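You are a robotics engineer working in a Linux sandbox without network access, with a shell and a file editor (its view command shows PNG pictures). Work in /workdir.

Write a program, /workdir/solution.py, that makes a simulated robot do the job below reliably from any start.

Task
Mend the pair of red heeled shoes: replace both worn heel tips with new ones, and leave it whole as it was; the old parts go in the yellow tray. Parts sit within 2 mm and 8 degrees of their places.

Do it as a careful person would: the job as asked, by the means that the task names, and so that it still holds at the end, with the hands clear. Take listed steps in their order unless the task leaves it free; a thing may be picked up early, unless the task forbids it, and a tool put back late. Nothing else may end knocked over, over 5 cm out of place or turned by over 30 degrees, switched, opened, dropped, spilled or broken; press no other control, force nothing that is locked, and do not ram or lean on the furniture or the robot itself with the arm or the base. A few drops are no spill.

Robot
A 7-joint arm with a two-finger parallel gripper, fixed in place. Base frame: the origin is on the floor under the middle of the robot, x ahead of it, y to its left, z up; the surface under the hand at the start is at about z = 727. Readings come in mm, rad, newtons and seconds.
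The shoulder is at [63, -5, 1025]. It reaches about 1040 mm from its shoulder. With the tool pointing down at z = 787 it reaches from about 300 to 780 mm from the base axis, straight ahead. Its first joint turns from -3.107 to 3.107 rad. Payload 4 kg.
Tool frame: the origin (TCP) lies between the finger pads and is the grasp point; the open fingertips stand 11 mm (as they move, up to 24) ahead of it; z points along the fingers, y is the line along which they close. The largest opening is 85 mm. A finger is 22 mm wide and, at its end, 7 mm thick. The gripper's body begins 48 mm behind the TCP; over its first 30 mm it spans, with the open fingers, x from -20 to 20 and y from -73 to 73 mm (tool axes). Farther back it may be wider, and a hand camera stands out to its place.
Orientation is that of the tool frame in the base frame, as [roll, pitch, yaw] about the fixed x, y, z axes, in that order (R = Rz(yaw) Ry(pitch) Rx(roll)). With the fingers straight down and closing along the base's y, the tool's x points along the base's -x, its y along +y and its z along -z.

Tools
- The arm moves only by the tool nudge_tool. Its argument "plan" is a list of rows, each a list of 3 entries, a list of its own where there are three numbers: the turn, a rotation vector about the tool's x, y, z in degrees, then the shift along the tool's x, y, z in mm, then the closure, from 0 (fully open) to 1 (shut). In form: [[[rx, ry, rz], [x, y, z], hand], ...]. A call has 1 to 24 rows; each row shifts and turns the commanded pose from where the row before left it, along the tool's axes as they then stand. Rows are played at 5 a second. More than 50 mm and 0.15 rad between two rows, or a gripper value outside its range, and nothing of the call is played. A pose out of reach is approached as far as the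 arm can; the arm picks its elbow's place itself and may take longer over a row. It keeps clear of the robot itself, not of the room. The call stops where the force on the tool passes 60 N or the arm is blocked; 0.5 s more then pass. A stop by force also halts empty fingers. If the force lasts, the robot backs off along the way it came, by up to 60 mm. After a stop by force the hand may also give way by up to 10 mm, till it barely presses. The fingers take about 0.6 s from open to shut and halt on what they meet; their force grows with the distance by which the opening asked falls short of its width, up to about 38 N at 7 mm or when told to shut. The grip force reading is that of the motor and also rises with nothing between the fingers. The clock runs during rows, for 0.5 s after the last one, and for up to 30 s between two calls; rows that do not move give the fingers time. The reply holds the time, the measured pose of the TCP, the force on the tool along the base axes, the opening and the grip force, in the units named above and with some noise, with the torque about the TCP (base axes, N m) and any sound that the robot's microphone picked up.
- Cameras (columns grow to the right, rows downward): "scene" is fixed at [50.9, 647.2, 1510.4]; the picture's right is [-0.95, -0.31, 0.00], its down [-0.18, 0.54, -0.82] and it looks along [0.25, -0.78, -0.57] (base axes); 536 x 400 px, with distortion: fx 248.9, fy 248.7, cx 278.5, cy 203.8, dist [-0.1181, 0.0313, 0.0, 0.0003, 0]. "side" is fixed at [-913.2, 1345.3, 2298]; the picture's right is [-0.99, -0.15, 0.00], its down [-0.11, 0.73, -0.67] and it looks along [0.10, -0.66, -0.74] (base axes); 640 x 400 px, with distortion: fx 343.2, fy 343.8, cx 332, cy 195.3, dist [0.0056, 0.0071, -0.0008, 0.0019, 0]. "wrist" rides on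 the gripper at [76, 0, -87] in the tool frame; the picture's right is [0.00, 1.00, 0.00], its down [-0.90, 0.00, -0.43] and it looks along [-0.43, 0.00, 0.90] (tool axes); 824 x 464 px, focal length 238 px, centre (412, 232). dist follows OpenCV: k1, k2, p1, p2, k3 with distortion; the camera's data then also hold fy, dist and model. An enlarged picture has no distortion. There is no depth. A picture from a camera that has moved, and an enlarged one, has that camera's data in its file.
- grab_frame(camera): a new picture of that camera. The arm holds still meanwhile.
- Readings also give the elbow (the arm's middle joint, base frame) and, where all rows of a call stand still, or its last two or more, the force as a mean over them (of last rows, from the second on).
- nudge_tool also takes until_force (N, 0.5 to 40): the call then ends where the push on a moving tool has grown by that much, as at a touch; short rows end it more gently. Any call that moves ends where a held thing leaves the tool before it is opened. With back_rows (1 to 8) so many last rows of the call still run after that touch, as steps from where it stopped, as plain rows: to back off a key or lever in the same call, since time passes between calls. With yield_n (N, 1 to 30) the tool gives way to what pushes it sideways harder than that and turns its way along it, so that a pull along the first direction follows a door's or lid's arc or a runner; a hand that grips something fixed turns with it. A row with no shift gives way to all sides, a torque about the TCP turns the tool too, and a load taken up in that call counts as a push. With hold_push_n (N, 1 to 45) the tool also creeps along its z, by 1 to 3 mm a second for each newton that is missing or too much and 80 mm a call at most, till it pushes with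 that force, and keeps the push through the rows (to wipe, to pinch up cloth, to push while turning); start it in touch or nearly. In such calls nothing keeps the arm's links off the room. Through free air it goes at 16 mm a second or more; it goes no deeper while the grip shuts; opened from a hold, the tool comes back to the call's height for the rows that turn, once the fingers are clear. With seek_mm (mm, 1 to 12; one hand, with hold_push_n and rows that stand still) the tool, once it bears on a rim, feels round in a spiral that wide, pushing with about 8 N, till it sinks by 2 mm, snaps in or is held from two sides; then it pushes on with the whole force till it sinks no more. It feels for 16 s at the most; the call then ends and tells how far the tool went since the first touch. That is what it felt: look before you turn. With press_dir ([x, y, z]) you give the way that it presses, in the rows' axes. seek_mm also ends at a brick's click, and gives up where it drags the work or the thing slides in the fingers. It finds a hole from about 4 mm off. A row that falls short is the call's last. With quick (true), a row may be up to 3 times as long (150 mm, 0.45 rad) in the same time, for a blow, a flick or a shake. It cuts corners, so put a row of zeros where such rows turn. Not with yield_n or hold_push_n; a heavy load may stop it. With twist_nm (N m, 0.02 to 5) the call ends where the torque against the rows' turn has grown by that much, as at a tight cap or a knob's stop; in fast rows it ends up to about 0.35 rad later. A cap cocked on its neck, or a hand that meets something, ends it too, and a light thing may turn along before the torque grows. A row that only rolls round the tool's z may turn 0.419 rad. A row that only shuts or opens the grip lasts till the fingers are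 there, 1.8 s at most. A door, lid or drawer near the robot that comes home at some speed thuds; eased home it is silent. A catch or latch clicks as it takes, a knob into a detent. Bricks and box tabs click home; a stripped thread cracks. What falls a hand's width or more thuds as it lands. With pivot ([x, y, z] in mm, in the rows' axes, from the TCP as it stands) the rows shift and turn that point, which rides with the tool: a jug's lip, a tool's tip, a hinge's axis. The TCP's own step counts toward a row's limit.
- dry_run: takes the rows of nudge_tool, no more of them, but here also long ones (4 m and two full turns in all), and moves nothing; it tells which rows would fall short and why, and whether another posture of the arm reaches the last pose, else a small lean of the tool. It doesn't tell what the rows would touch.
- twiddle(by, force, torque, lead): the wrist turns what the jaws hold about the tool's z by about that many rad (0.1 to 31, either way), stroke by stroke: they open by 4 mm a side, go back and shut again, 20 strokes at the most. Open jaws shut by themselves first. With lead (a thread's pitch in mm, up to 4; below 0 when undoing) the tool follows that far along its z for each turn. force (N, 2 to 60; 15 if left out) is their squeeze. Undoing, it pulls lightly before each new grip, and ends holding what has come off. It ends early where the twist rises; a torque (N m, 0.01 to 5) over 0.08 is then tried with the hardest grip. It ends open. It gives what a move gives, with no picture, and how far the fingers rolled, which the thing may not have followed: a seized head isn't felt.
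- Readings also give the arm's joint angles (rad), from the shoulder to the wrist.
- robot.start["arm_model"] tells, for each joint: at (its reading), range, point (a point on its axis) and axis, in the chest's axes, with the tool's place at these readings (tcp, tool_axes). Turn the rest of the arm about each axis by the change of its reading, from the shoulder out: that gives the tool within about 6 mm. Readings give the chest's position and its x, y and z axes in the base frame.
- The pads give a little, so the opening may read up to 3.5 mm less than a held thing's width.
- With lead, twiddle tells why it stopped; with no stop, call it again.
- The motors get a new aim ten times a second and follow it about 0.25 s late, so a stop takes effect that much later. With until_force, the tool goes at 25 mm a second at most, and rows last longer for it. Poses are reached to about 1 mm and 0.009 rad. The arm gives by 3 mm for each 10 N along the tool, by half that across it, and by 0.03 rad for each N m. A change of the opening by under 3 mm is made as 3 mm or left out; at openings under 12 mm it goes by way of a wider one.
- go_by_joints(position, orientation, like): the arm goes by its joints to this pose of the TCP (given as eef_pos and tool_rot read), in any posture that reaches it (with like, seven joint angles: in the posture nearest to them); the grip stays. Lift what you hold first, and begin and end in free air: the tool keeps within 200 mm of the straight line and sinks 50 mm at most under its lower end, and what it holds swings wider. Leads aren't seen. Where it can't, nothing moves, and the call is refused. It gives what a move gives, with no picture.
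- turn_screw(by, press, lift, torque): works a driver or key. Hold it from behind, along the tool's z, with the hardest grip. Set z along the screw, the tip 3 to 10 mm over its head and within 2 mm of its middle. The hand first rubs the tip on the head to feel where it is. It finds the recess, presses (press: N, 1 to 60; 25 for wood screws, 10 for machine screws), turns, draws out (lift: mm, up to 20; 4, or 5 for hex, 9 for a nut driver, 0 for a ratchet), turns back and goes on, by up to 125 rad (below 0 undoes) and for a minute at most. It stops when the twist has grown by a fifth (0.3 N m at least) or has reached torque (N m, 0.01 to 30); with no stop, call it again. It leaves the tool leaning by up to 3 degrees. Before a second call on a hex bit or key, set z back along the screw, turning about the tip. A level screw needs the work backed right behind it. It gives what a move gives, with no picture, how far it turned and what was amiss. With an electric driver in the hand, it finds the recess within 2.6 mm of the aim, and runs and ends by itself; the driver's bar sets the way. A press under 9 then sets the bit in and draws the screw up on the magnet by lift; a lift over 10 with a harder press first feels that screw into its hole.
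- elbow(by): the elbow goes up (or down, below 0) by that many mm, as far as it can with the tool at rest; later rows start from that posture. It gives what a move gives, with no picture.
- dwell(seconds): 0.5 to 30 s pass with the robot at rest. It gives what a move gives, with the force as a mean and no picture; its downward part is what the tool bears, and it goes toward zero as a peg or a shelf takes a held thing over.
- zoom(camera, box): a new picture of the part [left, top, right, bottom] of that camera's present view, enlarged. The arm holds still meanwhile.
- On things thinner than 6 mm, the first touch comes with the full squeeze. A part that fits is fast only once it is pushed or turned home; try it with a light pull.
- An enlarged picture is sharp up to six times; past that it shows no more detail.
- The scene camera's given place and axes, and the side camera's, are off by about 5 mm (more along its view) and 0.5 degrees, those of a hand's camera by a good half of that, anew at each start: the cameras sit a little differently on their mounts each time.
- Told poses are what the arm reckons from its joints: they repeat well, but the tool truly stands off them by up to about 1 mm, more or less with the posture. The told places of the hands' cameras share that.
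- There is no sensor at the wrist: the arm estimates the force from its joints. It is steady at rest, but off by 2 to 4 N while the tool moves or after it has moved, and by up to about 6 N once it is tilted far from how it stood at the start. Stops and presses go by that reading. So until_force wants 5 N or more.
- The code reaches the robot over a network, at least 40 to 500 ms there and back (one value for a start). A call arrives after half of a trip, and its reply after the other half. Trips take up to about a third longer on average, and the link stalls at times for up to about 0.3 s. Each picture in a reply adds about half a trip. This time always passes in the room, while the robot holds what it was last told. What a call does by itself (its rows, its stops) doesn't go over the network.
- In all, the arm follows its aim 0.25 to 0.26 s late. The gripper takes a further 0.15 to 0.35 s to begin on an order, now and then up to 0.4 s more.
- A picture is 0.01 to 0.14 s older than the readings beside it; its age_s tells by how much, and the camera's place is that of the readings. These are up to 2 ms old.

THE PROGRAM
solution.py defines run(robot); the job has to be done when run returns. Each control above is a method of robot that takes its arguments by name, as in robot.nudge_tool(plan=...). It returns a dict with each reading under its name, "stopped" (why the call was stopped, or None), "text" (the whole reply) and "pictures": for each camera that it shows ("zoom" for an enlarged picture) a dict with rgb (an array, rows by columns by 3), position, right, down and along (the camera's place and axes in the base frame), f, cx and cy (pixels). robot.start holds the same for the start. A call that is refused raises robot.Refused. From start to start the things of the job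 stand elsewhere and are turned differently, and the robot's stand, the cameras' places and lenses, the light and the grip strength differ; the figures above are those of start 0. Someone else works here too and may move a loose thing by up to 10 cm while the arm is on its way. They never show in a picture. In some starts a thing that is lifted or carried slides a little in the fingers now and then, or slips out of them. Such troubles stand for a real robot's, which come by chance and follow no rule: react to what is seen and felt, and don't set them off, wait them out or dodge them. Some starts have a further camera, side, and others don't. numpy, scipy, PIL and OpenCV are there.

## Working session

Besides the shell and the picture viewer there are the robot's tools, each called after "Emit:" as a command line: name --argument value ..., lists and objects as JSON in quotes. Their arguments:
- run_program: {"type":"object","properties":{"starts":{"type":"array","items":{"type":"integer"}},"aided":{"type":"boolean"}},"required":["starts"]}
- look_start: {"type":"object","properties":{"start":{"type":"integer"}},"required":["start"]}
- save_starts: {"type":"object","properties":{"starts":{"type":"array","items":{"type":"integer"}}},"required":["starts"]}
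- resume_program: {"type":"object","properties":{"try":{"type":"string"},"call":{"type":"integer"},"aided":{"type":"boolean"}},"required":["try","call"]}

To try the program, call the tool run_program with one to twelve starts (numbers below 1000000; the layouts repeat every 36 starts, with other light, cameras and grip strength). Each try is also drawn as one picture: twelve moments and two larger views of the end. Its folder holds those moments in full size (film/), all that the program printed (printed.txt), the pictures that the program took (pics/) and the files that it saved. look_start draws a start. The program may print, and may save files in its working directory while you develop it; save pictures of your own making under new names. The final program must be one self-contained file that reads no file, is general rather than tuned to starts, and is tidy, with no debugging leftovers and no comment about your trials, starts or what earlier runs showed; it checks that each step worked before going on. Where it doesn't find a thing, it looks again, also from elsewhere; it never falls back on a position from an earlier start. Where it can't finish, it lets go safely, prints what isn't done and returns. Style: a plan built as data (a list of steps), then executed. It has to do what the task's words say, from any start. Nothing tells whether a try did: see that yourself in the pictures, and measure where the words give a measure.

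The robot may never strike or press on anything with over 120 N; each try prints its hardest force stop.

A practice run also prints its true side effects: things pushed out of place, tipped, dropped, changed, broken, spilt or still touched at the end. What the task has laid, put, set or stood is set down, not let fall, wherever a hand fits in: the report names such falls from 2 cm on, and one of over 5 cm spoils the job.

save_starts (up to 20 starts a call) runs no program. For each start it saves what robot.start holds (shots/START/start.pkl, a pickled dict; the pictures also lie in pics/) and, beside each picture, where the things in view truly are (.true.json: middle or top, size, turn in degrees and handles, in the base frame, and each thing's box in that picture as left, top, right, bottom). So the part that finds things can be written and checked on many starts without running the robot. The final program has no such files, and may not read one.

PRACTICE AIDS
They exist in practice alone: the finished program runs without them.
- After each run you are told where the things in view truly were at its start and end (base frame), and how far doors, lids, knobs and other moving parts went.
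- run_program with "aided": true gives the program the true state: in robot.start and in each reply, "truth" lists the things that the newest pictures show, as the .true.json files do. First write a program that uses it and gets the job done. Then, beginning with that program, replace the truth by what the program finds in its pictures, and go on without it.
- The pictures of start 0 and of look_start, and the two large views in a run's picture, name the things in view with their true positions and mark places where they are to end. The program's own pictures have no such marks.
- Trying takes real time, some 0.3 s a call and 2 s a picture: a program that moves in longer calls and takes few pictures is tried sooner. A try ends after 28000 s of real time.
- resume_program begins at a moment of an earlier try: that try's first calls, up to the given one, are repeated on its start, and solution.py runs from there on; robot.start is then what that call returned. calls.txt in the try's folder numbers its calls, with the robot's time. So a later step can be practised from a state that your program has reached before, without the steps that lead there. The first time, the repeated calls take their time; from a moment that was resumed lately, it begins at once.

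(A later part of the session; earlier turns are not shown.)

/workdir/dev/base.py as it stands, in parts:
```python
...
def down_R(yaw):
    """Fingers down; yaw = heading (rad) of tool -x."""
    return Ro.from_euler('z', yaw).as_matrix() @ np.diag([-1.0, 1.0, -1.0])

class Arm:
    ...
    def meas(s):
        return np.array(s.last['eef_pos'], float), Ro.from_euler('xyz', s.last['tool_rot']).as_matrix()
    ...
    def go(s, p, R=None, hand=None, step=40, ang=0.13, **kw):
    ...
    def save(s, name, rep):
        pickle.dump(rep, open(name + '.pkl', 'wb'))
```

View /workdir/v/a.png

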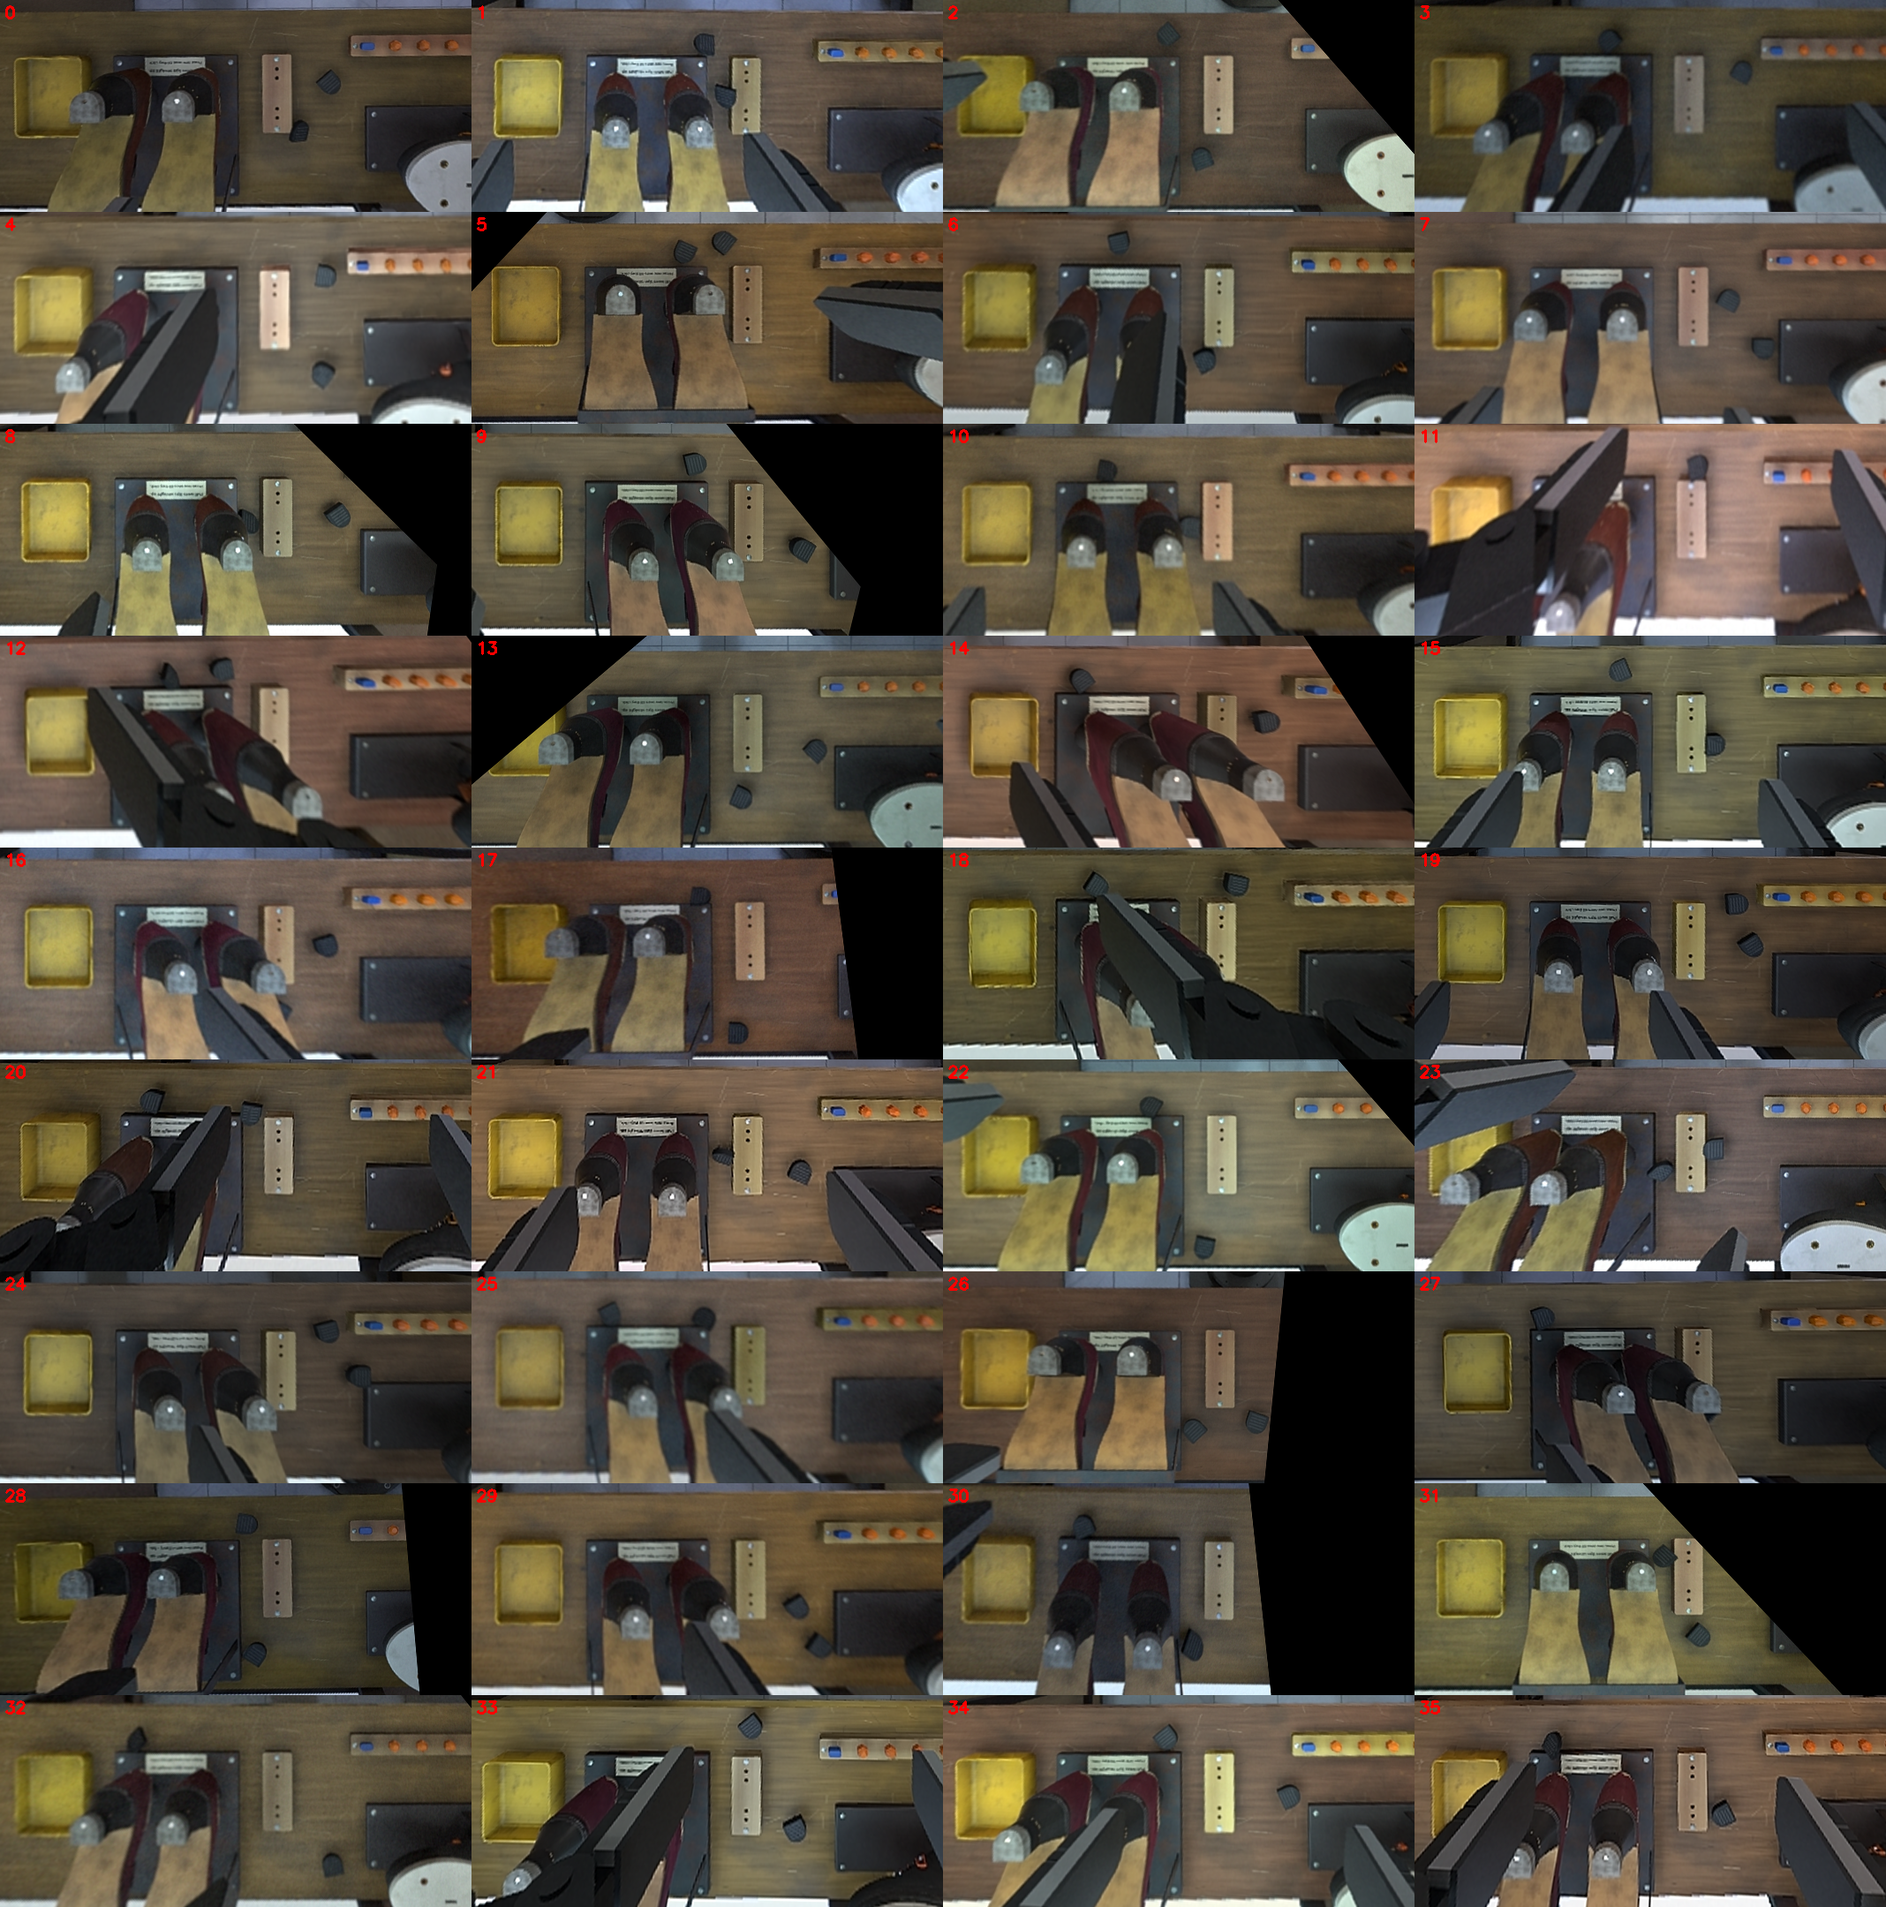

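```bash
cd /workdir; ls -la runs/003_start0/film; python3 -c "
from PIL import Image
print(Image.open('runs/003_start0/film.png').size)"
```

```text
total 2316
drwxr-xr-x 2 agent agent   4096 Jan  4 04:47 .
drwxr-xr-x 4 agent agent   4096 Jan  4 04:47 ..
-rw-r--r-- 1 agent agent 206127 Jan  1  1970 00_0s.png
-rw-r--r-- 1 agent agent 206127 Jan  1  1970 01_0s.png
-rw-r--r-- 1 agent agent 194320 Jan  1  1970 02_5s.png
-rw-r--r-- 1 agent agent 194320 Jan  1  1970 03_5s.png
-rw-r--r-- 1 agent agent 194320 Jan  1  1970 04_5s.png
-rw-r--r-- 1 agent agent 188173 Jan  1  1970 05_11s.png
-rw-r--r-- 1 agent agent 188173 Jan  1  1970 06_11s.png
-rw-r--r-- 1 agent agent 191758 Jan  1  1970 07_16s.png
-rw-r--r-- 1 agent agent 191758 Jan  1  1970 08_16s.png
-rw-r--r-- 1 agent agent 191758 Jan  1  1970 09_16s.png
-rw-r--r-- 1 agent agent 200137 Jan  1  1970 10_17s.png
-rw-r--r-- 1 agent agent 200137 Jan  1  1970 11_17s.png
(1280, 1000)
```

View /workdir/runs/003_start0/film.png

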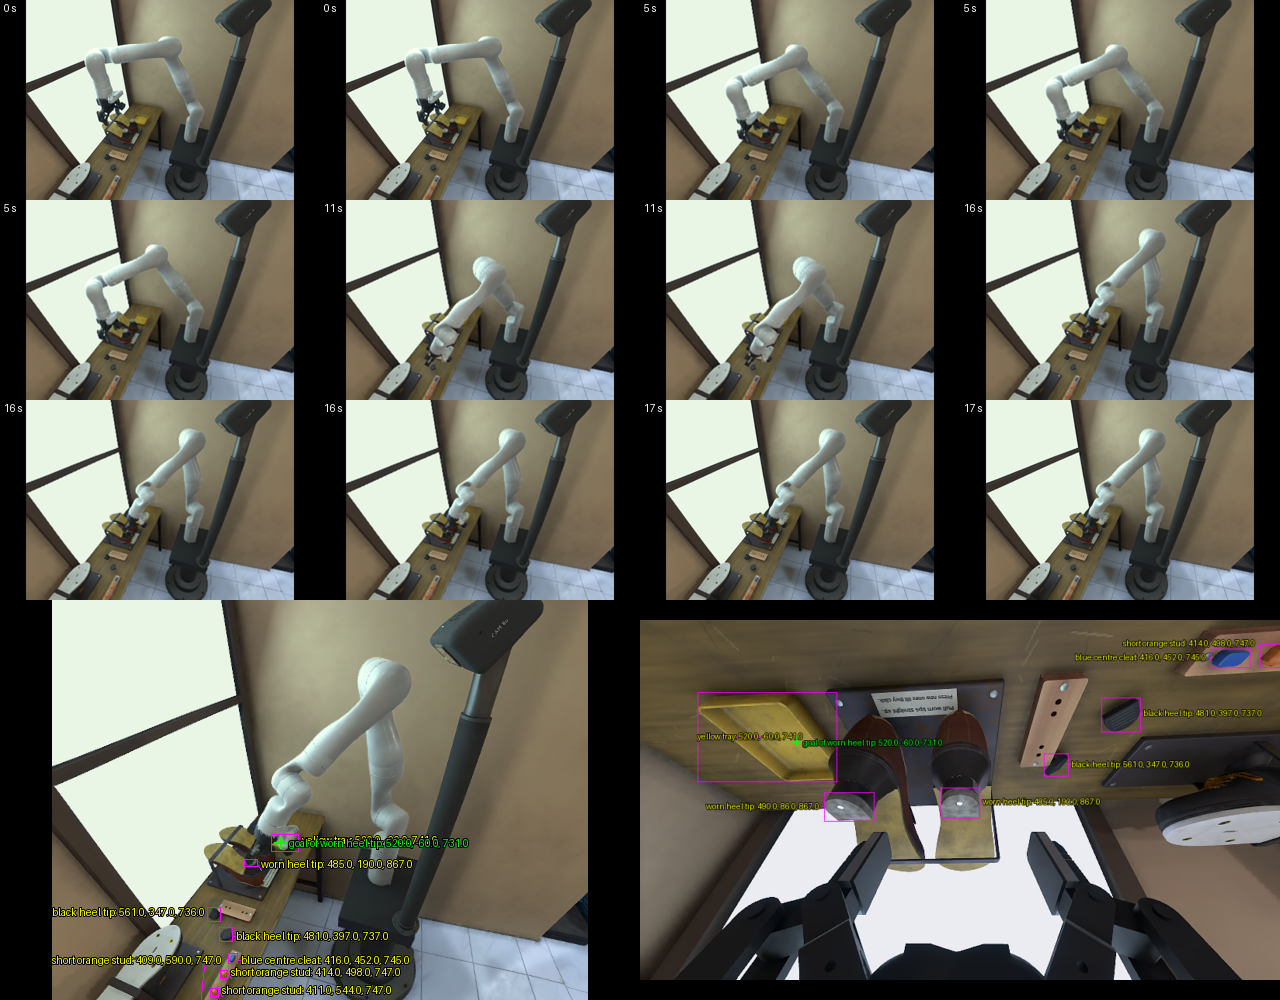

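```bash
cd /workdir; cat >> dev/base.py <<'EOF'

def proj(c, P):
    d = np.array(P) - c['position']; z = d @ c['along']
    x, y = (d @ c['right']) / z, (d @ c['down']) / z
    if 'dist' in c:
        k1, k2 = c['dist'][:2]; r2 = x*x + y*y; g = 1 + k1*r2 + k2*r2*r2; x, y = x*g, y*g
    return np.stack([c['cx'] + c['f'] * x, c['cy'] + c['f'] * y], -1)

def wcam(a):
    p, R = a.meas()
    return dict(position=p + R @ np.array([76, -.9, -86.2]), right=R @ [0, 1, 0], down=R @ [-.903, 0, -.43], along=R @ [-.43, 0, .903], f=238.4, cx=412, cy=232)

def zoom(a, P, h, name, cam='wrist'):
    c = wcam(a) if cam == 'wrist' else a.r.start['pictures'][cam]
    H, W = (464, 824) if cam == 'wrist' else c['rgb'].shape[:2]
    u = proj(c, P); w = h * W / H
    u = np.clip(u, [w, h], [W - w, H - h])
    z = a.r.zoom(camera=cam, box=[int(u[0]-w), int(u[1]-h), int(u[0]+w), int(u[1]+h)])
    a.save(name, z)
    return z
def grab(a, name):
    z = a.r.grab_frame(camera='wrist'); a.save(name, z); return z
def tipz(w):
    return 11 + np.sqrt(57.5**2 - (37 - (85.4 - w) / 2)**2) - 44
EOF
cat dev/base.py > solution.py; cat >> solution.py <<'EOF'

def run(robot):
    a = Arm(robot)
    o = np.array([487.5, 138, 727]); y0 = np.radians(2.8); S = Ro.from_euler('z', y0).as_matrix()
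    W = lambda *v: o + S @ np.array(v, float)
    Ry = lambda t: Ro.from_euler('y', t).as_matrix()
    a.go(W(0, 230, 280), down_R(y0))
    zoom(a, a.p + [0, 0, 90], 45, 'g0', 'scene')
    for h in (0, .3, .45, .55, .6, 1):
        a.go(a.p, hand=h); a.last = robot.dwell(seconds=1)
        print(h, a.last['grip_width'], a.last['gripper_force'])
        zoom(a, a.p + [0, 0, -10], 70 if h > .2 else 75, f'f{int(h*100)}')
    a.go(a.p, down_R(y0 + 1.4), hand=.45)
    zoom(a, a.p + [0, 0, 90], 45, 'g1', 'scene')
    a.go(a.p, down_R(y0 - .2))
    zoom(a, a.p + [0, 0, 90], 45, 'g2', 'scene')
    a.go(a.p, hand=0)
    k = 0
    for p, yaw, t in [((0, 0, 330), 0, 0), ((0, 150, 330), 0, 0), ((0, 330, 330), 0, 0), ((-90, 0, 200), 0, -.4), ((-90, 250, 200), 0, -.4), ((60, 230, 200), -1.57, -.4), ((60, 200, 130), -1.57, -.6), ((60, 250, 250), -1.57, 0), ((60, 250, 250), 0, 0), ((60, 250, 200), 1.57, -.2)]:
        a.go(W(*p), down_R(y0 + yaw) @ Ry(t)); 
        z = robot.zoom(camera='wrist', box=[206, 50, 618, 282]); a.save(f'w{k}', z); grab(a, f'W{k}'); k += 1
    a.go(W(0, 200, 280), down_R(y0))
    zoom(a, W(70, 0, 80), 35, 'g3', 'scene')
    a.go(W(0, 52, 220), down_R(y0))
    zoom(a, W(0, 52, 150), 45, 'h0')
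    a.go(W(0, 52, 150 + 23.4 - 6.5), hand=.35)
    a.last = robot.dwell(seconds=1)
    zoom(a, W(0, 52, 150), 70, 'h1')
    a.go(a.p, hand=1); a.last = robot.dwell(seconds=1); print(a.last['text'])
    zoom(a, W(0, 52, 150), 70, 'h2')
    for i in range(8):
        r = a.go(a.p + [0, 0, 3]); print([l for l in r['text'].split('\n') if l.split(':')[0] not in ('time', 'eef_pos', 'tool_rot', 'elbow', 'joint angles', 'chest position', 'chest axes')])
    zoom(a, W(0, 52, 160), 70, 'h3')
    a.go(a.p + [40, 0, 30])
    zoom(a, W(0, 52, 141), 40, 'h4')
    zoom(a, a.p + [0, 0, -20], 45, 'h5')
    zoom(a, a.p, 30, 'g4', 'scene')
EOF
```

```text
(no output)
```

Emit:
run_program --starts '[0]'

```text
start 0: the program ran to its end; ended at 85 s after 78 calls; force stops 0; side effects: none; picture: runs/004_start0/film.png
truly, at the start (base frame, mm): black heel tip middle [481.0, 397.0, 737.0], turned -137.0 degrees; black heel tip middle [561.0, 347.0, 736.0], turned -11.0 degrees; worn heel tip middle [490.0, 86.0, 867.0], turned 3.0 degrees; worn heel tip middle [485.0, 190.0, 867.0], turned 3.0 degrees; scrap top [520.0, -60.0, 731.0], turned -87.0 degrees; blue centre cleat middle [416.0, 452.0, 745.0], turned -87.0 degrees; short orange stud middle [414.0, 498.0, 747.0], turned -87.0 degrees; short orange stud middle [411.0, 544.0, 747.0], turned -87.0 degrees
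truly, at the end (base frame, mm): black heel tip middle [481.0, 397.0, 737.0], turned -137.0 degrees; black heel tip middle [561.0, 347.0, 736.0], turned -11.0 degrees; worn heel tip middle [490.0, 86.0, 867.0], turned 3.0 degrees; worn heel tip middle [485.0, 190.0, 867.0], turned 3.0 degrees; scrap top [520.0, -60.0, 731.0], turned -87.0 degrees; blue centre cleat middle [416.0, 452.0, 745.0], turned -87.0 degrees; yellow tray middle [520.0, -60.0, 741.0], turned -87.0 degrees; short orange stud middle [414.0, 498.0, 747.0], turned -87.0 degrees; short orange stud middle [411.0, 544.0, 747.0], turned -87.0 degrees; short orange stud middle [409.0, 590.0, 747.0], turned -87.0 degrees
1241.0]
chest position: [0.0, 0.0, 1024.7]
chest axes: [[1.0, 0.0, 0.0], [0.0, 1.0, 0.0], [0.0, 0.0, 1.0]]
go [484.96 189.94 896.9 ] -> [422.4 212.4 911.3] rot err [ 1.22  1.31 18.69] F [0.3, -0.2, -1.1] w 0.0 None t 75.9
['contact_force: [0.3, -0.2, -1.1]', 'torque: [0.03, 0.08, -0.1]', 'grip_width: 0.0', 'gripper_force: 29.6', "joints allow a turn about the tool's z of: [6.283, -1.92]"]
go [484.96 189.94 899.9 ] -> [422.3 212.4 915. ] rot err [ 1.22  1.31 18.69] F [0.1, -0.6, -0.5] w 0.0 None t 76.8
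['contact_force: [0.1, -0.6, -0.5]', 'torque: [0.11, 0.03, -0.18]', 'grip_width: 0.0', 'gripper_force: 29.6', "joints allow a turn about the tool's z of: [6.283, -1.92]"]
go [484.96 189.94 902.9 ] -> [422.1 212.5 918. ] rot err [ 1.22  1.31 18.69] F [0.2, -0.3, -0.7] w 0.0 None t 77.8
['contact_force: [0.2, -0.3, -0.7]', 'torque: [0.1, 0.09, -0.16]', 'grip_width: 0.0', 'gripper_force: 29.5', "joints allow a turn about the tool's z of: [6.283, -1.92]"]
go [484.96 189.94 905.9 ] -> [422.9 212.5 921.2] rot err [ 1.22  1.31 18.69] F [0.7, -0.2, -0.4] w 0.0 None t 78.7
['contact_force: [0.7, -0.2, -0.4]', 'torque: [0.06, 0.1, -0.21]', 'grip_width: 0.0', 'gripper_force: 29.5', "joints allow a turn about the tool's z of: [6.283, -1.92]"]
go [484.96 189.94 908.9 ] -> [422.5 212.4 924.3] rot err [ 1.22  1.31 18.69] F [0.9, -0.9, -0.3] w 0.0 None t 79.6
['contact_force: [0.9, -0.9, -0.3]', 'torque: [0.15, 0.21, -0.15]', 'grip_width: 0.0', 'gripper_force: 29.5', "joints allow a turn about the tool's z of: [6.283, -1.92]"]
go [484.96 189.94 911.9 ] -> [422.5 212.4 926.4] rot err [ 1.22  1.31 18.69] F [1.1, 0.2, -0.4] w 0.0 None t 80.6
['contact_force: [1.1, 0.2, -0.4]', 'torque: [0.0, 0.17, -0.16]', 'grip_width: 0.0', 'gripper_force: 29.4', "joints allow a turn about the tool's z of: [6.283, -1.92]"]
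go [484.96 189.94 914.9 ] -> [423.7 212.8 930.3] rot err [ 1.22  1.31 18.69] F [1.0, 0.6, -0.6] w 0.0 None t 81.5
['contact_force: [1.0, 0.6, -0.6]', 'torque: [-0.09, 0.12, -0.09]', 'grip_width: 0.0', 'gripper_force: 29.3', "joints allow a turn about the tool's z of: [6.283, -1.92]"]
go [484.96 189.94 917.9 ] -> [423.2 212.7 933.3] rot err [ 1.22  1.31 18.69] F [0.8, 0.4, 0.1] w 0.0 None t 82.4
['contact_force: [0.8, 0.4, 0.1]', 'torque: [-0.03, 0.14, -0.17]', 'grip_width: 0.0', 'gripper_force: 29.5', "joints allow a turn about the tool's z of: [6.283, -1.92]"]
go [524.96 189.94 947.9 ] -> [461.7 199.5 962.5] rot err [ 1.2   1.42 18.69] F [-0.4, 0.9, -0.8] w 0.0 None t 83.9
```

```bash
cd /workdir; grep -E '^(go|[01]\.?[0-9]* )' runs/004_start0/printed.txt | head -32; cat > dev/mont.py <<'EOF'
import sys,pickle,numpy as np
from PIL import Image, ImageDraw
run=sys.argv[1]; nc=int(sys.argv[2]); names=sys.argv[3:]
ims=[]
for n in names:
    d=pickle.load(open(f'{run}/{n}.pkl','rb')); p=d['pictures']; im=Image.fromarray((p.get('zoom') or list(p.values())[0])['rgb']); ImageDraw.Draw(im).text((5,5),n,fill='red'); ims.append(im)
w=max(i.size[0] for i in ims); h=max(i.size[1] for i in ims)
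M=Image.new('RGB',(w*nc,h*((len(ims)+nc-1)//nc)))
for i,im in enumerate(ims): M.paste(im,((i%nc)*w,(i//nc)*h))
M.save('/workdir/v/a.png')
EOF
python3 dev/mont.py runs/004_start0 2 g0 g1 g2 g3
```

```text
go [ 476.26  367.73 1007.  ] -> [ 476.4  368.3 1007.3] rot err [ 0.09 -0.17  0.13] F [-0.2, 0.3, 0.3] w 85.2 None t 1.2
go [ 476.26  367.73 1007.  ] -> [ 476.2  368.2 1007. ] rot err [-0.09 -0.17  0.13] F [0.3, 0.4, -0.3] w 85.2 None t 2.5
0 85.2 0.1
go [ 476.26  367.73 1007.  ] -> [ 476.2  368.2 1007.1] rot err [-0.09 -0.17  0.13] F [0.1, 0.4, -0.3] w 60.1 None t 5.9
0.3 60.1 0.0
go [ 476.26  367.73 1007.  ] -> [ 476.2  368.2 1007.1] rot err [-0.09 -0.17  0.13] F [0.2, 0.4, -0.4] w 47.1 None t 9.4
0.45 47.1 0.0
go [ 476.26  367.73 1007.  ] -> [ 476.2  368.2 1007.1] rot err [-0.09 -0.17  0.13] F [0.2, 0.5, -0.2] w 38.1 None t 12.8
0.55 38.1 0.2
go [ 476.26  367.73 1007.  ] -> [ 476.2  368.1 1007.1] rot err [-0.09 -0.17  0.13] F [0.2, 0.3, -0.2] w 34.1 None t 16.0
0.6 34.1 0.1
go [ 476.26  367.73 1007.  ] -> [ 476.2  368.1 1007.1] rot err [-0.09 -0.17  0.13] F [0.2, 0.3, -0.2] w 0.0 None t 19.6
1 0.0 29.2
go [ 476.26  367.73 1007.  ] -> [ 475.3  367.1 1006.1] rot err [ 0.04 -0.17  4.03] F [0.2, 0.5, 0.7] w 46.8 None t 25.3
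go [ 476.26  367.73 1007.  ] -> [ 475.   367.1 1006.1] rot err [-0.2  -0.24  3.86] F [1.0, -0.6, 1.2] w 46.8 None t 28.9
go [ 476.26  367.73 1007.  ] -> [ 474.7  367.4 1007.1] rot err [-0.2  -0.24  3.86] F [0.5, -0.4, 1.1] w 85.2 None t 30.8
go [ 487.5  138.  1057. ] -> [ 470.5  136.7 1056.6] rot err [-0.2  -0.29  3.98] F [-0.3, 0.4, 0.3] w 85.2 None t 32.9
go [ 480.17  287.82 1057.  ] -> [ 473.5  287.7 1056.1] rot err [ 0.21 -0.11  4.09] F [0.3, -0.7, -0.1] w 85.2 None t 35.2
go [ 471.38  467.61 1057.  ] -> [ 476.1  467.5 1056.1] rot err [ 0.1  -0.11  3.98] F [1.4, 0.6, 0.7] w 85.2 None t 37.6
go [397.61 133.6  927.  ] -> [380.9 139.1 925.7] rot err [ 1.11 -0.07  3.51] F [2.7, 1.1, 2.3] w 85.2 None t 41.3
go [385.4  383.31 927.  ] -> [385.2 389.4 926.1] rot err [ 1.5  -0.17  3.61] F [1.4, -0.1, 2.3] w 85.2 None t 44.3
go [536.19 370.66 927.  ] -> [534.7 366.1 926.8] rot err [1.31 0.34 3.35] F [-0.5, 0.5, 1.2] w 85.2 None t 48.6
go [537.66 340.69 857.  ] -> [534.3 336.7 856.1] rot err [2.09 0.17 3.19] F [-1.3, -0.6, -0.4] w 85.2 None t 50.6
go [535.22 390.63 977.  ] -> [535.4 386.1 977.2] rot err [-0.1   0.34  3.64] F [0.0, -1.1, 0.3] w 85.2 None t 53.2
go [535.22 390.63 977.  ] -> [535.4 386.4 976.8] rot err [-0.2  -0.12  3.69] F [0.2, 0.5, 0.7] w 85.2 None t 57.2
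go [535.22 390.63 927.  ] -> [535.3 386.7 935.2] rot err [ 2.42  1.35 18.72] F [0.0, -0.1, 0.3] w 85.2 None t 61.4
go [ 477.73  337.76 1007.  ] -> [ 466.1  356.2 1018.8] rot err [ 1.24  1.2  18.81] F [0.2, 1.0, -0.5] w 85.2 None t 65.4
go [484.96 189.94 947.  ] -> [423.2 212.8 961.9] rot err [ 1.12  1.18 18.64] F [0.0, 0.8, -0.5] w 85.2 None t 67.5
go [484.96 189.94 893.9 ] -> [422.4 212.8 908.9] rot err [ 1.21  1.31 19.09] F [-0.6, -0.5, -0.1] w 55.2 None t 69.5
go [484.96 189.94 893.9 ] -> [422.4 212.8 909. ] rot err [ 1.22  1.31 18.69] F [-0.4, -0.5, -0.3] w 0.0 None t 72.9
go [484.96 189.94 896.9 ] -> [422.4 212.4 911.3] rot err [ 1.22  1.31 18.69] F [0.3, -0.2, -1.1] w 0.0 None t 75.9
go [484.96 189.94 899.9 ] -> [422.3 212.4 915. ] rot err [ 1.22  1.31 18.69] F [0.1, -0.6, -0.5] w 0.0 None t 76.8
```

View /workdir/v/a.png

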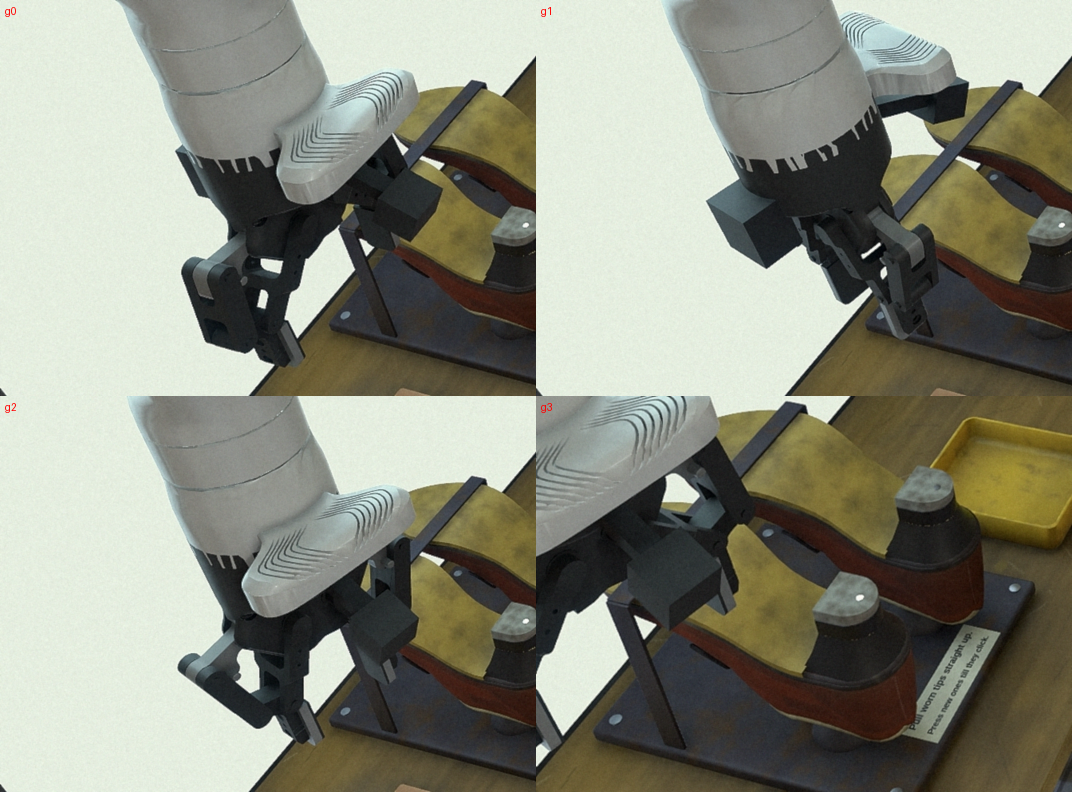

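```bash
cd /workdir; python3 dev/mont.py runs/004_start0 2 W3 W5 W6 W9 f0 f45 f60 f100
```

```text
(no output)
```

View /workdir/v/a.png

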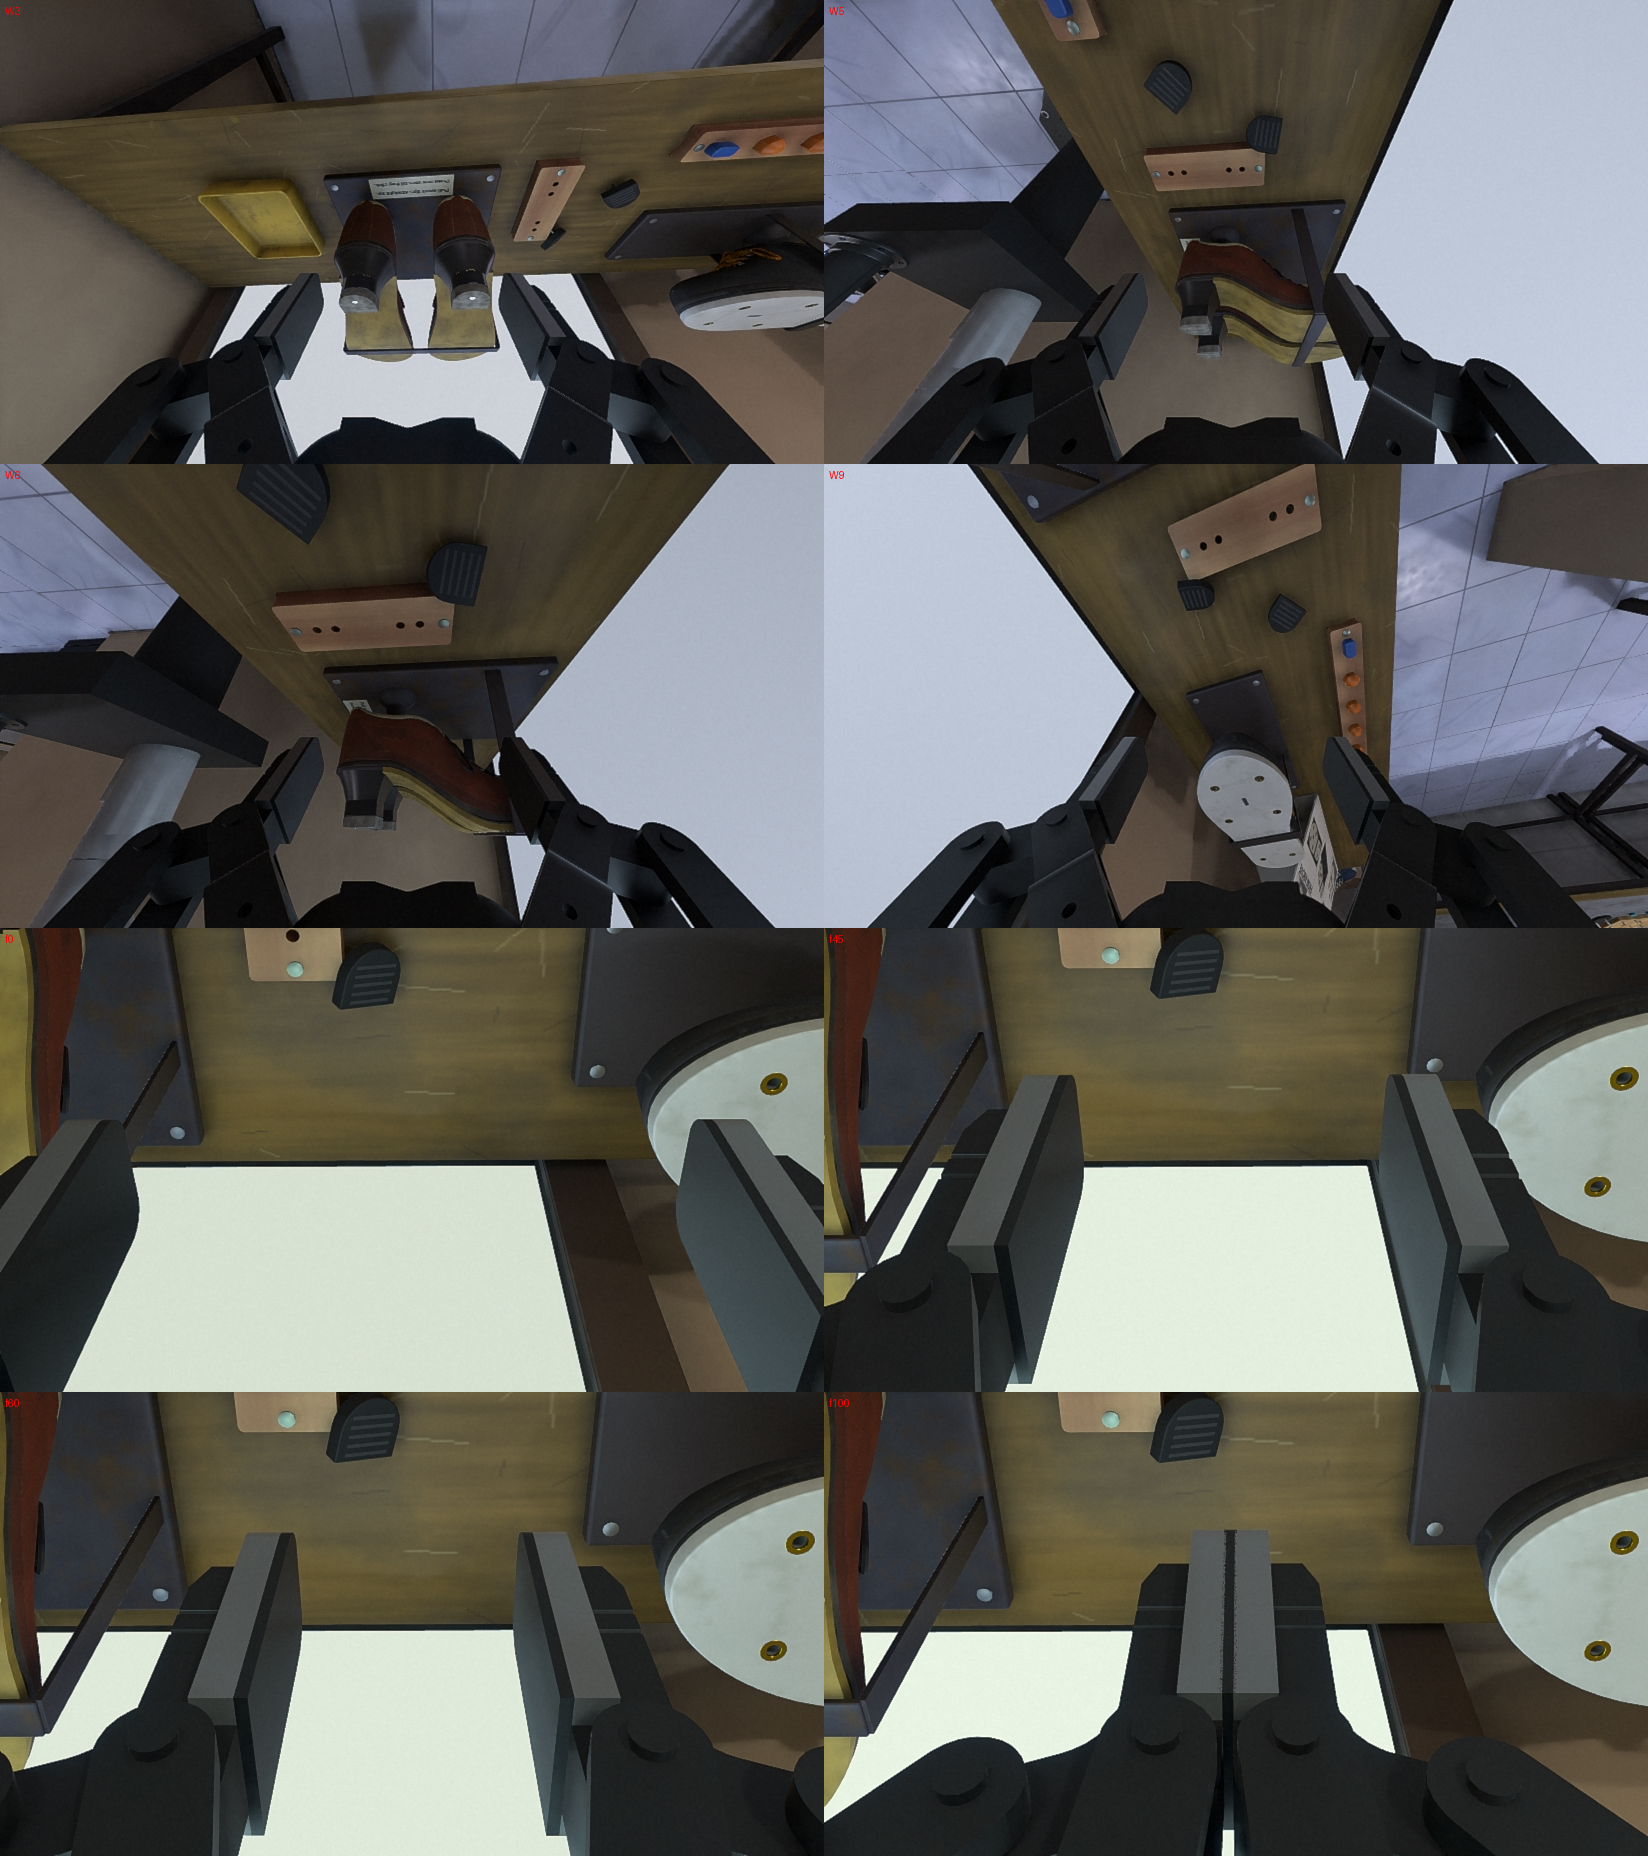

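```bash
cd /workdir; cat > dev/arm.py <<'EOF'
import numpy as np, cv2, pickle
from scipy.spatial.transform import Rotation as Ro
np.set_printoptions(precision=2, suppress=True, linewidth=200)
UP = np.array([0., 0., 1.]); FLIP = np.diag([1., -1., -1.])
def rot(v): return Ro.from_rotvec(v).as_matrix()
def rotvec(R): return Ro.from_matrix(R).as_rotvec()
def wrap(a): return (a + np.pi) % (2 * np.pi) - np.pi
def hand_R(yaw, lean=(0, 0, 0)): return rot(np.array(lean, float)) @ rot(UP * yaw) @ FLIP
def split(R):
    ax = np.cross(-UP, R[:, 2]); s = np.linalg.norm(ax)
    lean = ax / max(s, 1e-9) * np.arctan2(s, -R[2, 2])
    x = rot(-lean) @ R[:, 0]
    return np.arctan2(x[1], x[0]), lean
def azim(p, R):
    w = p - 309.5 * R[:, 2]
    return np.arctan2(w[1], w[0] - 60)
def tipz(w): return np.sqrt(57.5**2 - (w / 2 - 5.7)**2) - 33
STD = ('time', 'eef_pos', 'tool_rot', 'elbow', 'joint angles', 'chest position', 'chest axes', 'contact_force', 'grip_width', "joints allow a turn about the tool's z of", 'torque')
class Arm:
    def __init__(s, robot):
        s.r = robot; s.hand = 0.; s.note(robot.start)
    def note(s, r, tag=None):
        s.last = r; s.p = np.array(r['eef_pos'], float); s.R = Ro.from_euler('xyz', r['tool_rot']).as_matrix(); s.q = r['joint angles']
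        if tag: print(tag, s.p, 'F', r['contact_force'], 'T', r['torque'], 'w', r['grip_width'], 't', r['time'], 'q7', s.q[6], r['stopped'], [l for l in r['text'].split('\n') if l.split(':')[0] not in STD])
        return r
    def meas(s): return s.p, s.R
    def play(s, poses, **kw):
        for i in range(0, len(poses), 24):
            p, R, rows = s.p, s.R, []
            for p1, R1 in poses[i:i + 24]:
                rows.append([np.degrees(rotvec(R.T @ R1)).tolist(), (R.T @ (p1 - p)).tolist(), s.hand]); p, R = p1, R1
            s.note(s.r.nudge_tool(plan=rows, **kw), 'go')
            if s.last['stopped']: break
        return s.last
    def go(s, p, R=None, hand=None, step=40, fix=0, **kw):
        p = np.array(p, float); R = s.R if R is None else R
        if hand is not None: s.hand = hand
        y0, l0 = split(s.R); y1, l1 = split(R)
        a0, a1 = azim(s.p, s.R), azim(p, R)
        j0 = s.q[6] + wrap(y0 - a0 - s.q[6]); j1 = wrap(y1 - a1)
        dy = wrap(y1 - y0) if abs(wrap(y1 - y0)) < .3 else j1 - j0 + a1 - a0
        n = int(max(np.linalg.norm(p - s.p) / step, (abs(dy) + np.linalg.norm(l1 - l0)) / .13)) + 1
        s.play([(s.p + (p - s.p) * t, hand_R(y0 + dy * t, l0 + (l1 - l0) * t)) for t in np.arange(1, n + 1) / n], **kw)
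        print('   err', s.p - p, np.degrees(rotvec(s.R @ R.T)))
        for k in range(fix):
            s.play([(p, R)]); print('   err', s.p - p, np.degrees(rotvec(s.R @ R.T)))
        return s.last
    def grip(s, h):
        s.hand = h; return s.note(s.r.nudge_tool(plan=[[[0, 0, 0], [0, 0, 0], h]] * 3), 'grip')
    def rel(s, v, n=1, **kw):
        return s.note(s.r.nudge_tool(plan=[[[0, 0, 0], (s.R.T @ v / n).tolist(), s.hand]] * n, **kw), 'rel')
    def save(s, name, rep):
        pickle.dump(rep, open(name + '.pkl', 'wb'))
EOF
sed -n '/^def proj/,/^def tipz/p' dev/base.py | sed '$d' >> dev/arm.py
cat dev/arm.py > solution.py; cat >> solution.py <<'EOF'

def run(robot):
    a = Arm(robot)
    o = np.array([487.5, 138, 727]); y0 = np.radians(2.8); S = Ro.from_euler('z', y0).as_matrix()
    W = lambda *v: o + S @ np.array(v, float)
    a.go(W(0, 200, 280), hand_R(y0))
    for k, (p, yaw, lean) in enumerate([((0, 52, 220), 0, (0, 0, 0)), ((0, 52, 220), 1.57, (0, 0, 0)), ((0, 52, 220), -1.57, (0, 0, 0)), ((0, 110, 200), 1.57, (-.5, 0, 0))]):
        a.go(W(*p), hand_R(y0 + yaw, lean))
        zoom(a, W(0, 52, 145), 45, f'a{k}')
    a.go(W(0, 52, 220), hand_R(y0), hand=.4, fix=2)
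    a.go(W(0, 52, 150 + 23.4 - 6.5), hand_R(y0), step=15, fix=3)
    zoom(a, W(0, 52, 150), 50, 'h1')
    a.grip(1)
    zoom(a, W(0, 52, 150), 50, 'h2')
    p0 = a.p.copy()
    for i in range(8):
        a.rel(UP * 3)
    zoom(a, a.p - UP * 20, 50, 'h3')
    a.go(p0 + [-60, 0, 30], hand_R(y0))
    zoom(a, W(0, 52, 141), 40, 'h4')
    zoom(a, a.p - UP * 20, 45, 'h5')
    a.go(p0 + [0, -70, 30], hand_R(y0 + 1.57))
    zoom(a, W(0, 52, 141), 40, 'h6')
    zoom(a, a.p - UP * 20, 45, 'h7')
    zoom(a, a.p - UP * 20, 34, 'g4', 'scene')
    a.go(p0 + UP * 20, hand_R(y0), fix=3)
    for i in range(14):
        a.rel(-UP * 2)
    a.grip(.4)
    zoom(a, W(0, 52, 150), 50, 'h8')
    a.rel(UP * 30)
    a.grip(1)
    a.rel(-UP * 30, 15, until_force=8)
    for i in range(7):
        a.rel(-UP * 2)
    a.rel(UP * 40, 2)
EOF
```

```text
(no output)
```

Emit:
run_program --starts '[0]'

```text
start 0: the program ran to its end; ended at 89 s after 68 calls; force stops 0; side effects: none; picture: runs/005_start0/film.png
truly, at the start (base frame, mm): black heel tip middle [481.0, 397.0, 737.0], turned -137.0 degrees; black heel tip middle [561.0, 347.0, 736.0], turned -11.0 degrees; worn heel tip middle [490.0, 86.0, 867.0], turned 3.0 degrees; worn heel tip middle [485.0, 190.0, 867.0], turned 3.0 degrees; scrap top [520.0, -60.0, 731.0], turned -87.0 degrees; blue centre cleat middle [416.0, 452.0, 745.0], turned -87.0 degrees; short orange stud middle [414.0, 498.0, 747.0], turned -87.0 degrees; short orange stud middle [411.0, 544.0, 747.0], turned -87.0 degrees
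truly, at the end (base frame, mm): black heel tip middle [481.0, 397.0, 737.0], turned -137.0 degrees; black heel tip middle [561.0, 347.0, 736.0], turned -11.0 degrees; worn heel tip middle [490.0, 86.0, 867.0], turned 3.0 degrees; worn heel tip middle [485.0, 190.0, 867.0], turned 3.0 degrees; scrap top [520.0, -60.0, 731.0], turned -87.0 degrees; yellow tray middle [520.0, -60.0, 741.0], turned -87.0 degrees; blue centre cleat middle [416.0, 452.0, 745.0], turned -87.0 degrees; short orange stud middle [414.0, 498.0, 747.0], turned -87.0 degrees; short orange stud middle [411.0, 544.0, 747.0], turned -87.0 degrees; short orange stud middle [409.0, 590.0, 747.0], turned -87.0 degrees
orce: 37.6']
rel [485.3 190.1 899.3] F [0.2, 1.3, 8.9] T [-0.2, 0.11, 0.13] w 34.1 t 67.9 q7 -0.124 None ['gripper_force: 37.7']
rel [485.5 190.3 899. ] F [-1.6, 0.5, 11.0] T [-0.21, 0.17, 0.11] w 34.1 t 68.8 q7 -0.122 None ['gripper_force: 37.7']
rel [485.5 190.3 898.7] F [-0.9, 1.0, 13.1] T [-0.23, 0.13, 0.12] w 34.1 t 69.8 q7 -0.122 None ['gripper_force: 37.7']
rel [485.4 190.  898. ] F [-1.5, 0.6, 16.3] T [-0.24, 0.17, 0.12] w 34.1 t 70.7 q7 -0.122 None ['gripper_force: 38.5']
rel [485.9 190.2 895.9] F [-0.9, 0.2, 16.0] T [-0.2, 0.25, 0.1] w 34.1 t 71.6 q7 -0.12 None ['gripper_force: 38.5']
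rel [485.9 190.3 894.1] F [-1.0, -1.0, 16.7] T [-0.27, 0.28, 0.13] w 34.1 t 72.5 q7 -0.122 None ['gripper_force: 37.7', 'heard: snap']
grip [486.  190.3 894.1] F [0.4, 1.2, 0.3] T [-0.19, 0.24, 0.16] w 50.8 t 74.7 q7 -0.122 None ['mean force: [0.5, 1.22, 0.45]', 'gripper_force: 0.1']
rel [485.  190.5 915.2] F [0.0, 0.1, 0.5] T [-0.05, 0.0, -0.16] w 50.8 t 76.0 q7 -0.145 None ['gripper_force: 0.0']
grip [485.1 190.6 914.8] F [0.2, 0.4, 0.4] T [0.0, 0.0, -0.08] w 0.0 t 77.9 q7 -0.148 None ['mean force: [0.2, 0.34, 0.44]', 'gripper_force: 27.3']
rel [485.  190.1 900.8] F [0.9, 0.0, 1.0] T [0.02, 0.18, 0.17] w 0.0 t 80.9 q7 -0.14 stopped in row 11: the force on the tool changed by as much as was asked; the commanded pose now lies on the row's line, as far along as the tool got ['gripper_force: 27.2', "stopped in row 11: the force on the tool changed by as much as was asked; the commanded pose now lies on the row's line, as far along as the tool got"]
rel [485.  190.1 900.7] F [0.2, -0.3, 4.5] T [0.01, 0.25, 0.16] w 0.0 t 81.8 q7 -0.14 None ['gripper_force: 27.8']
rel [485.  190.1 900.7] F [-0.7, -0.7, 8.2] T [0.0, 0.28, 0.16] w 0.0 t 82.7 q7 -0.14 None ['gripper_force: 28.0']
rel [485.  190.1 900.7] F [-1.8, -1.1, 11.9] T [-0.02, 0.31, 0.16] w 0.0 t 83.7 q7 -0.14 None ['gripper_force: 27.8']
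rel [485.  190.1 900.7] F [-2.7, -1.6, 15.6] T [-0.04, 0.34, 0.16] w 0.0 t 84.6 q7 -0.14 None ['gripper_force: 28.2']
rel [485.  190.1 900.5] F [-3.6, -1.9, 19.3] T [-0.06, 0.34, 0.15] w 0.0 t 85.5 q7 -0.14 None ['gripper_force: 27.9']
rel [484.7 190.1 900. ] F [-4.5, -2.6, 22.8] T [-0.03, 0.35, 0.17] w 0.0 t 86.4 q7 -0.138 None ['gripper_force: 28.1']
rel [484.7 190.1 900. ] F [-5.2, -2.6, 25.2] T [-0.04, 0.34, 0.17] w 0.0 t 87.4 q7 -0.138 None ['gripper_force: 28.3']
rel [485.2 190.4 926.6] F [0.2, 0.0, 0.8] T [0.1, 0.03, -0.11] w 0.0 t 88.5 q7 -0.161 None ['gripper_force: 27.2']
```

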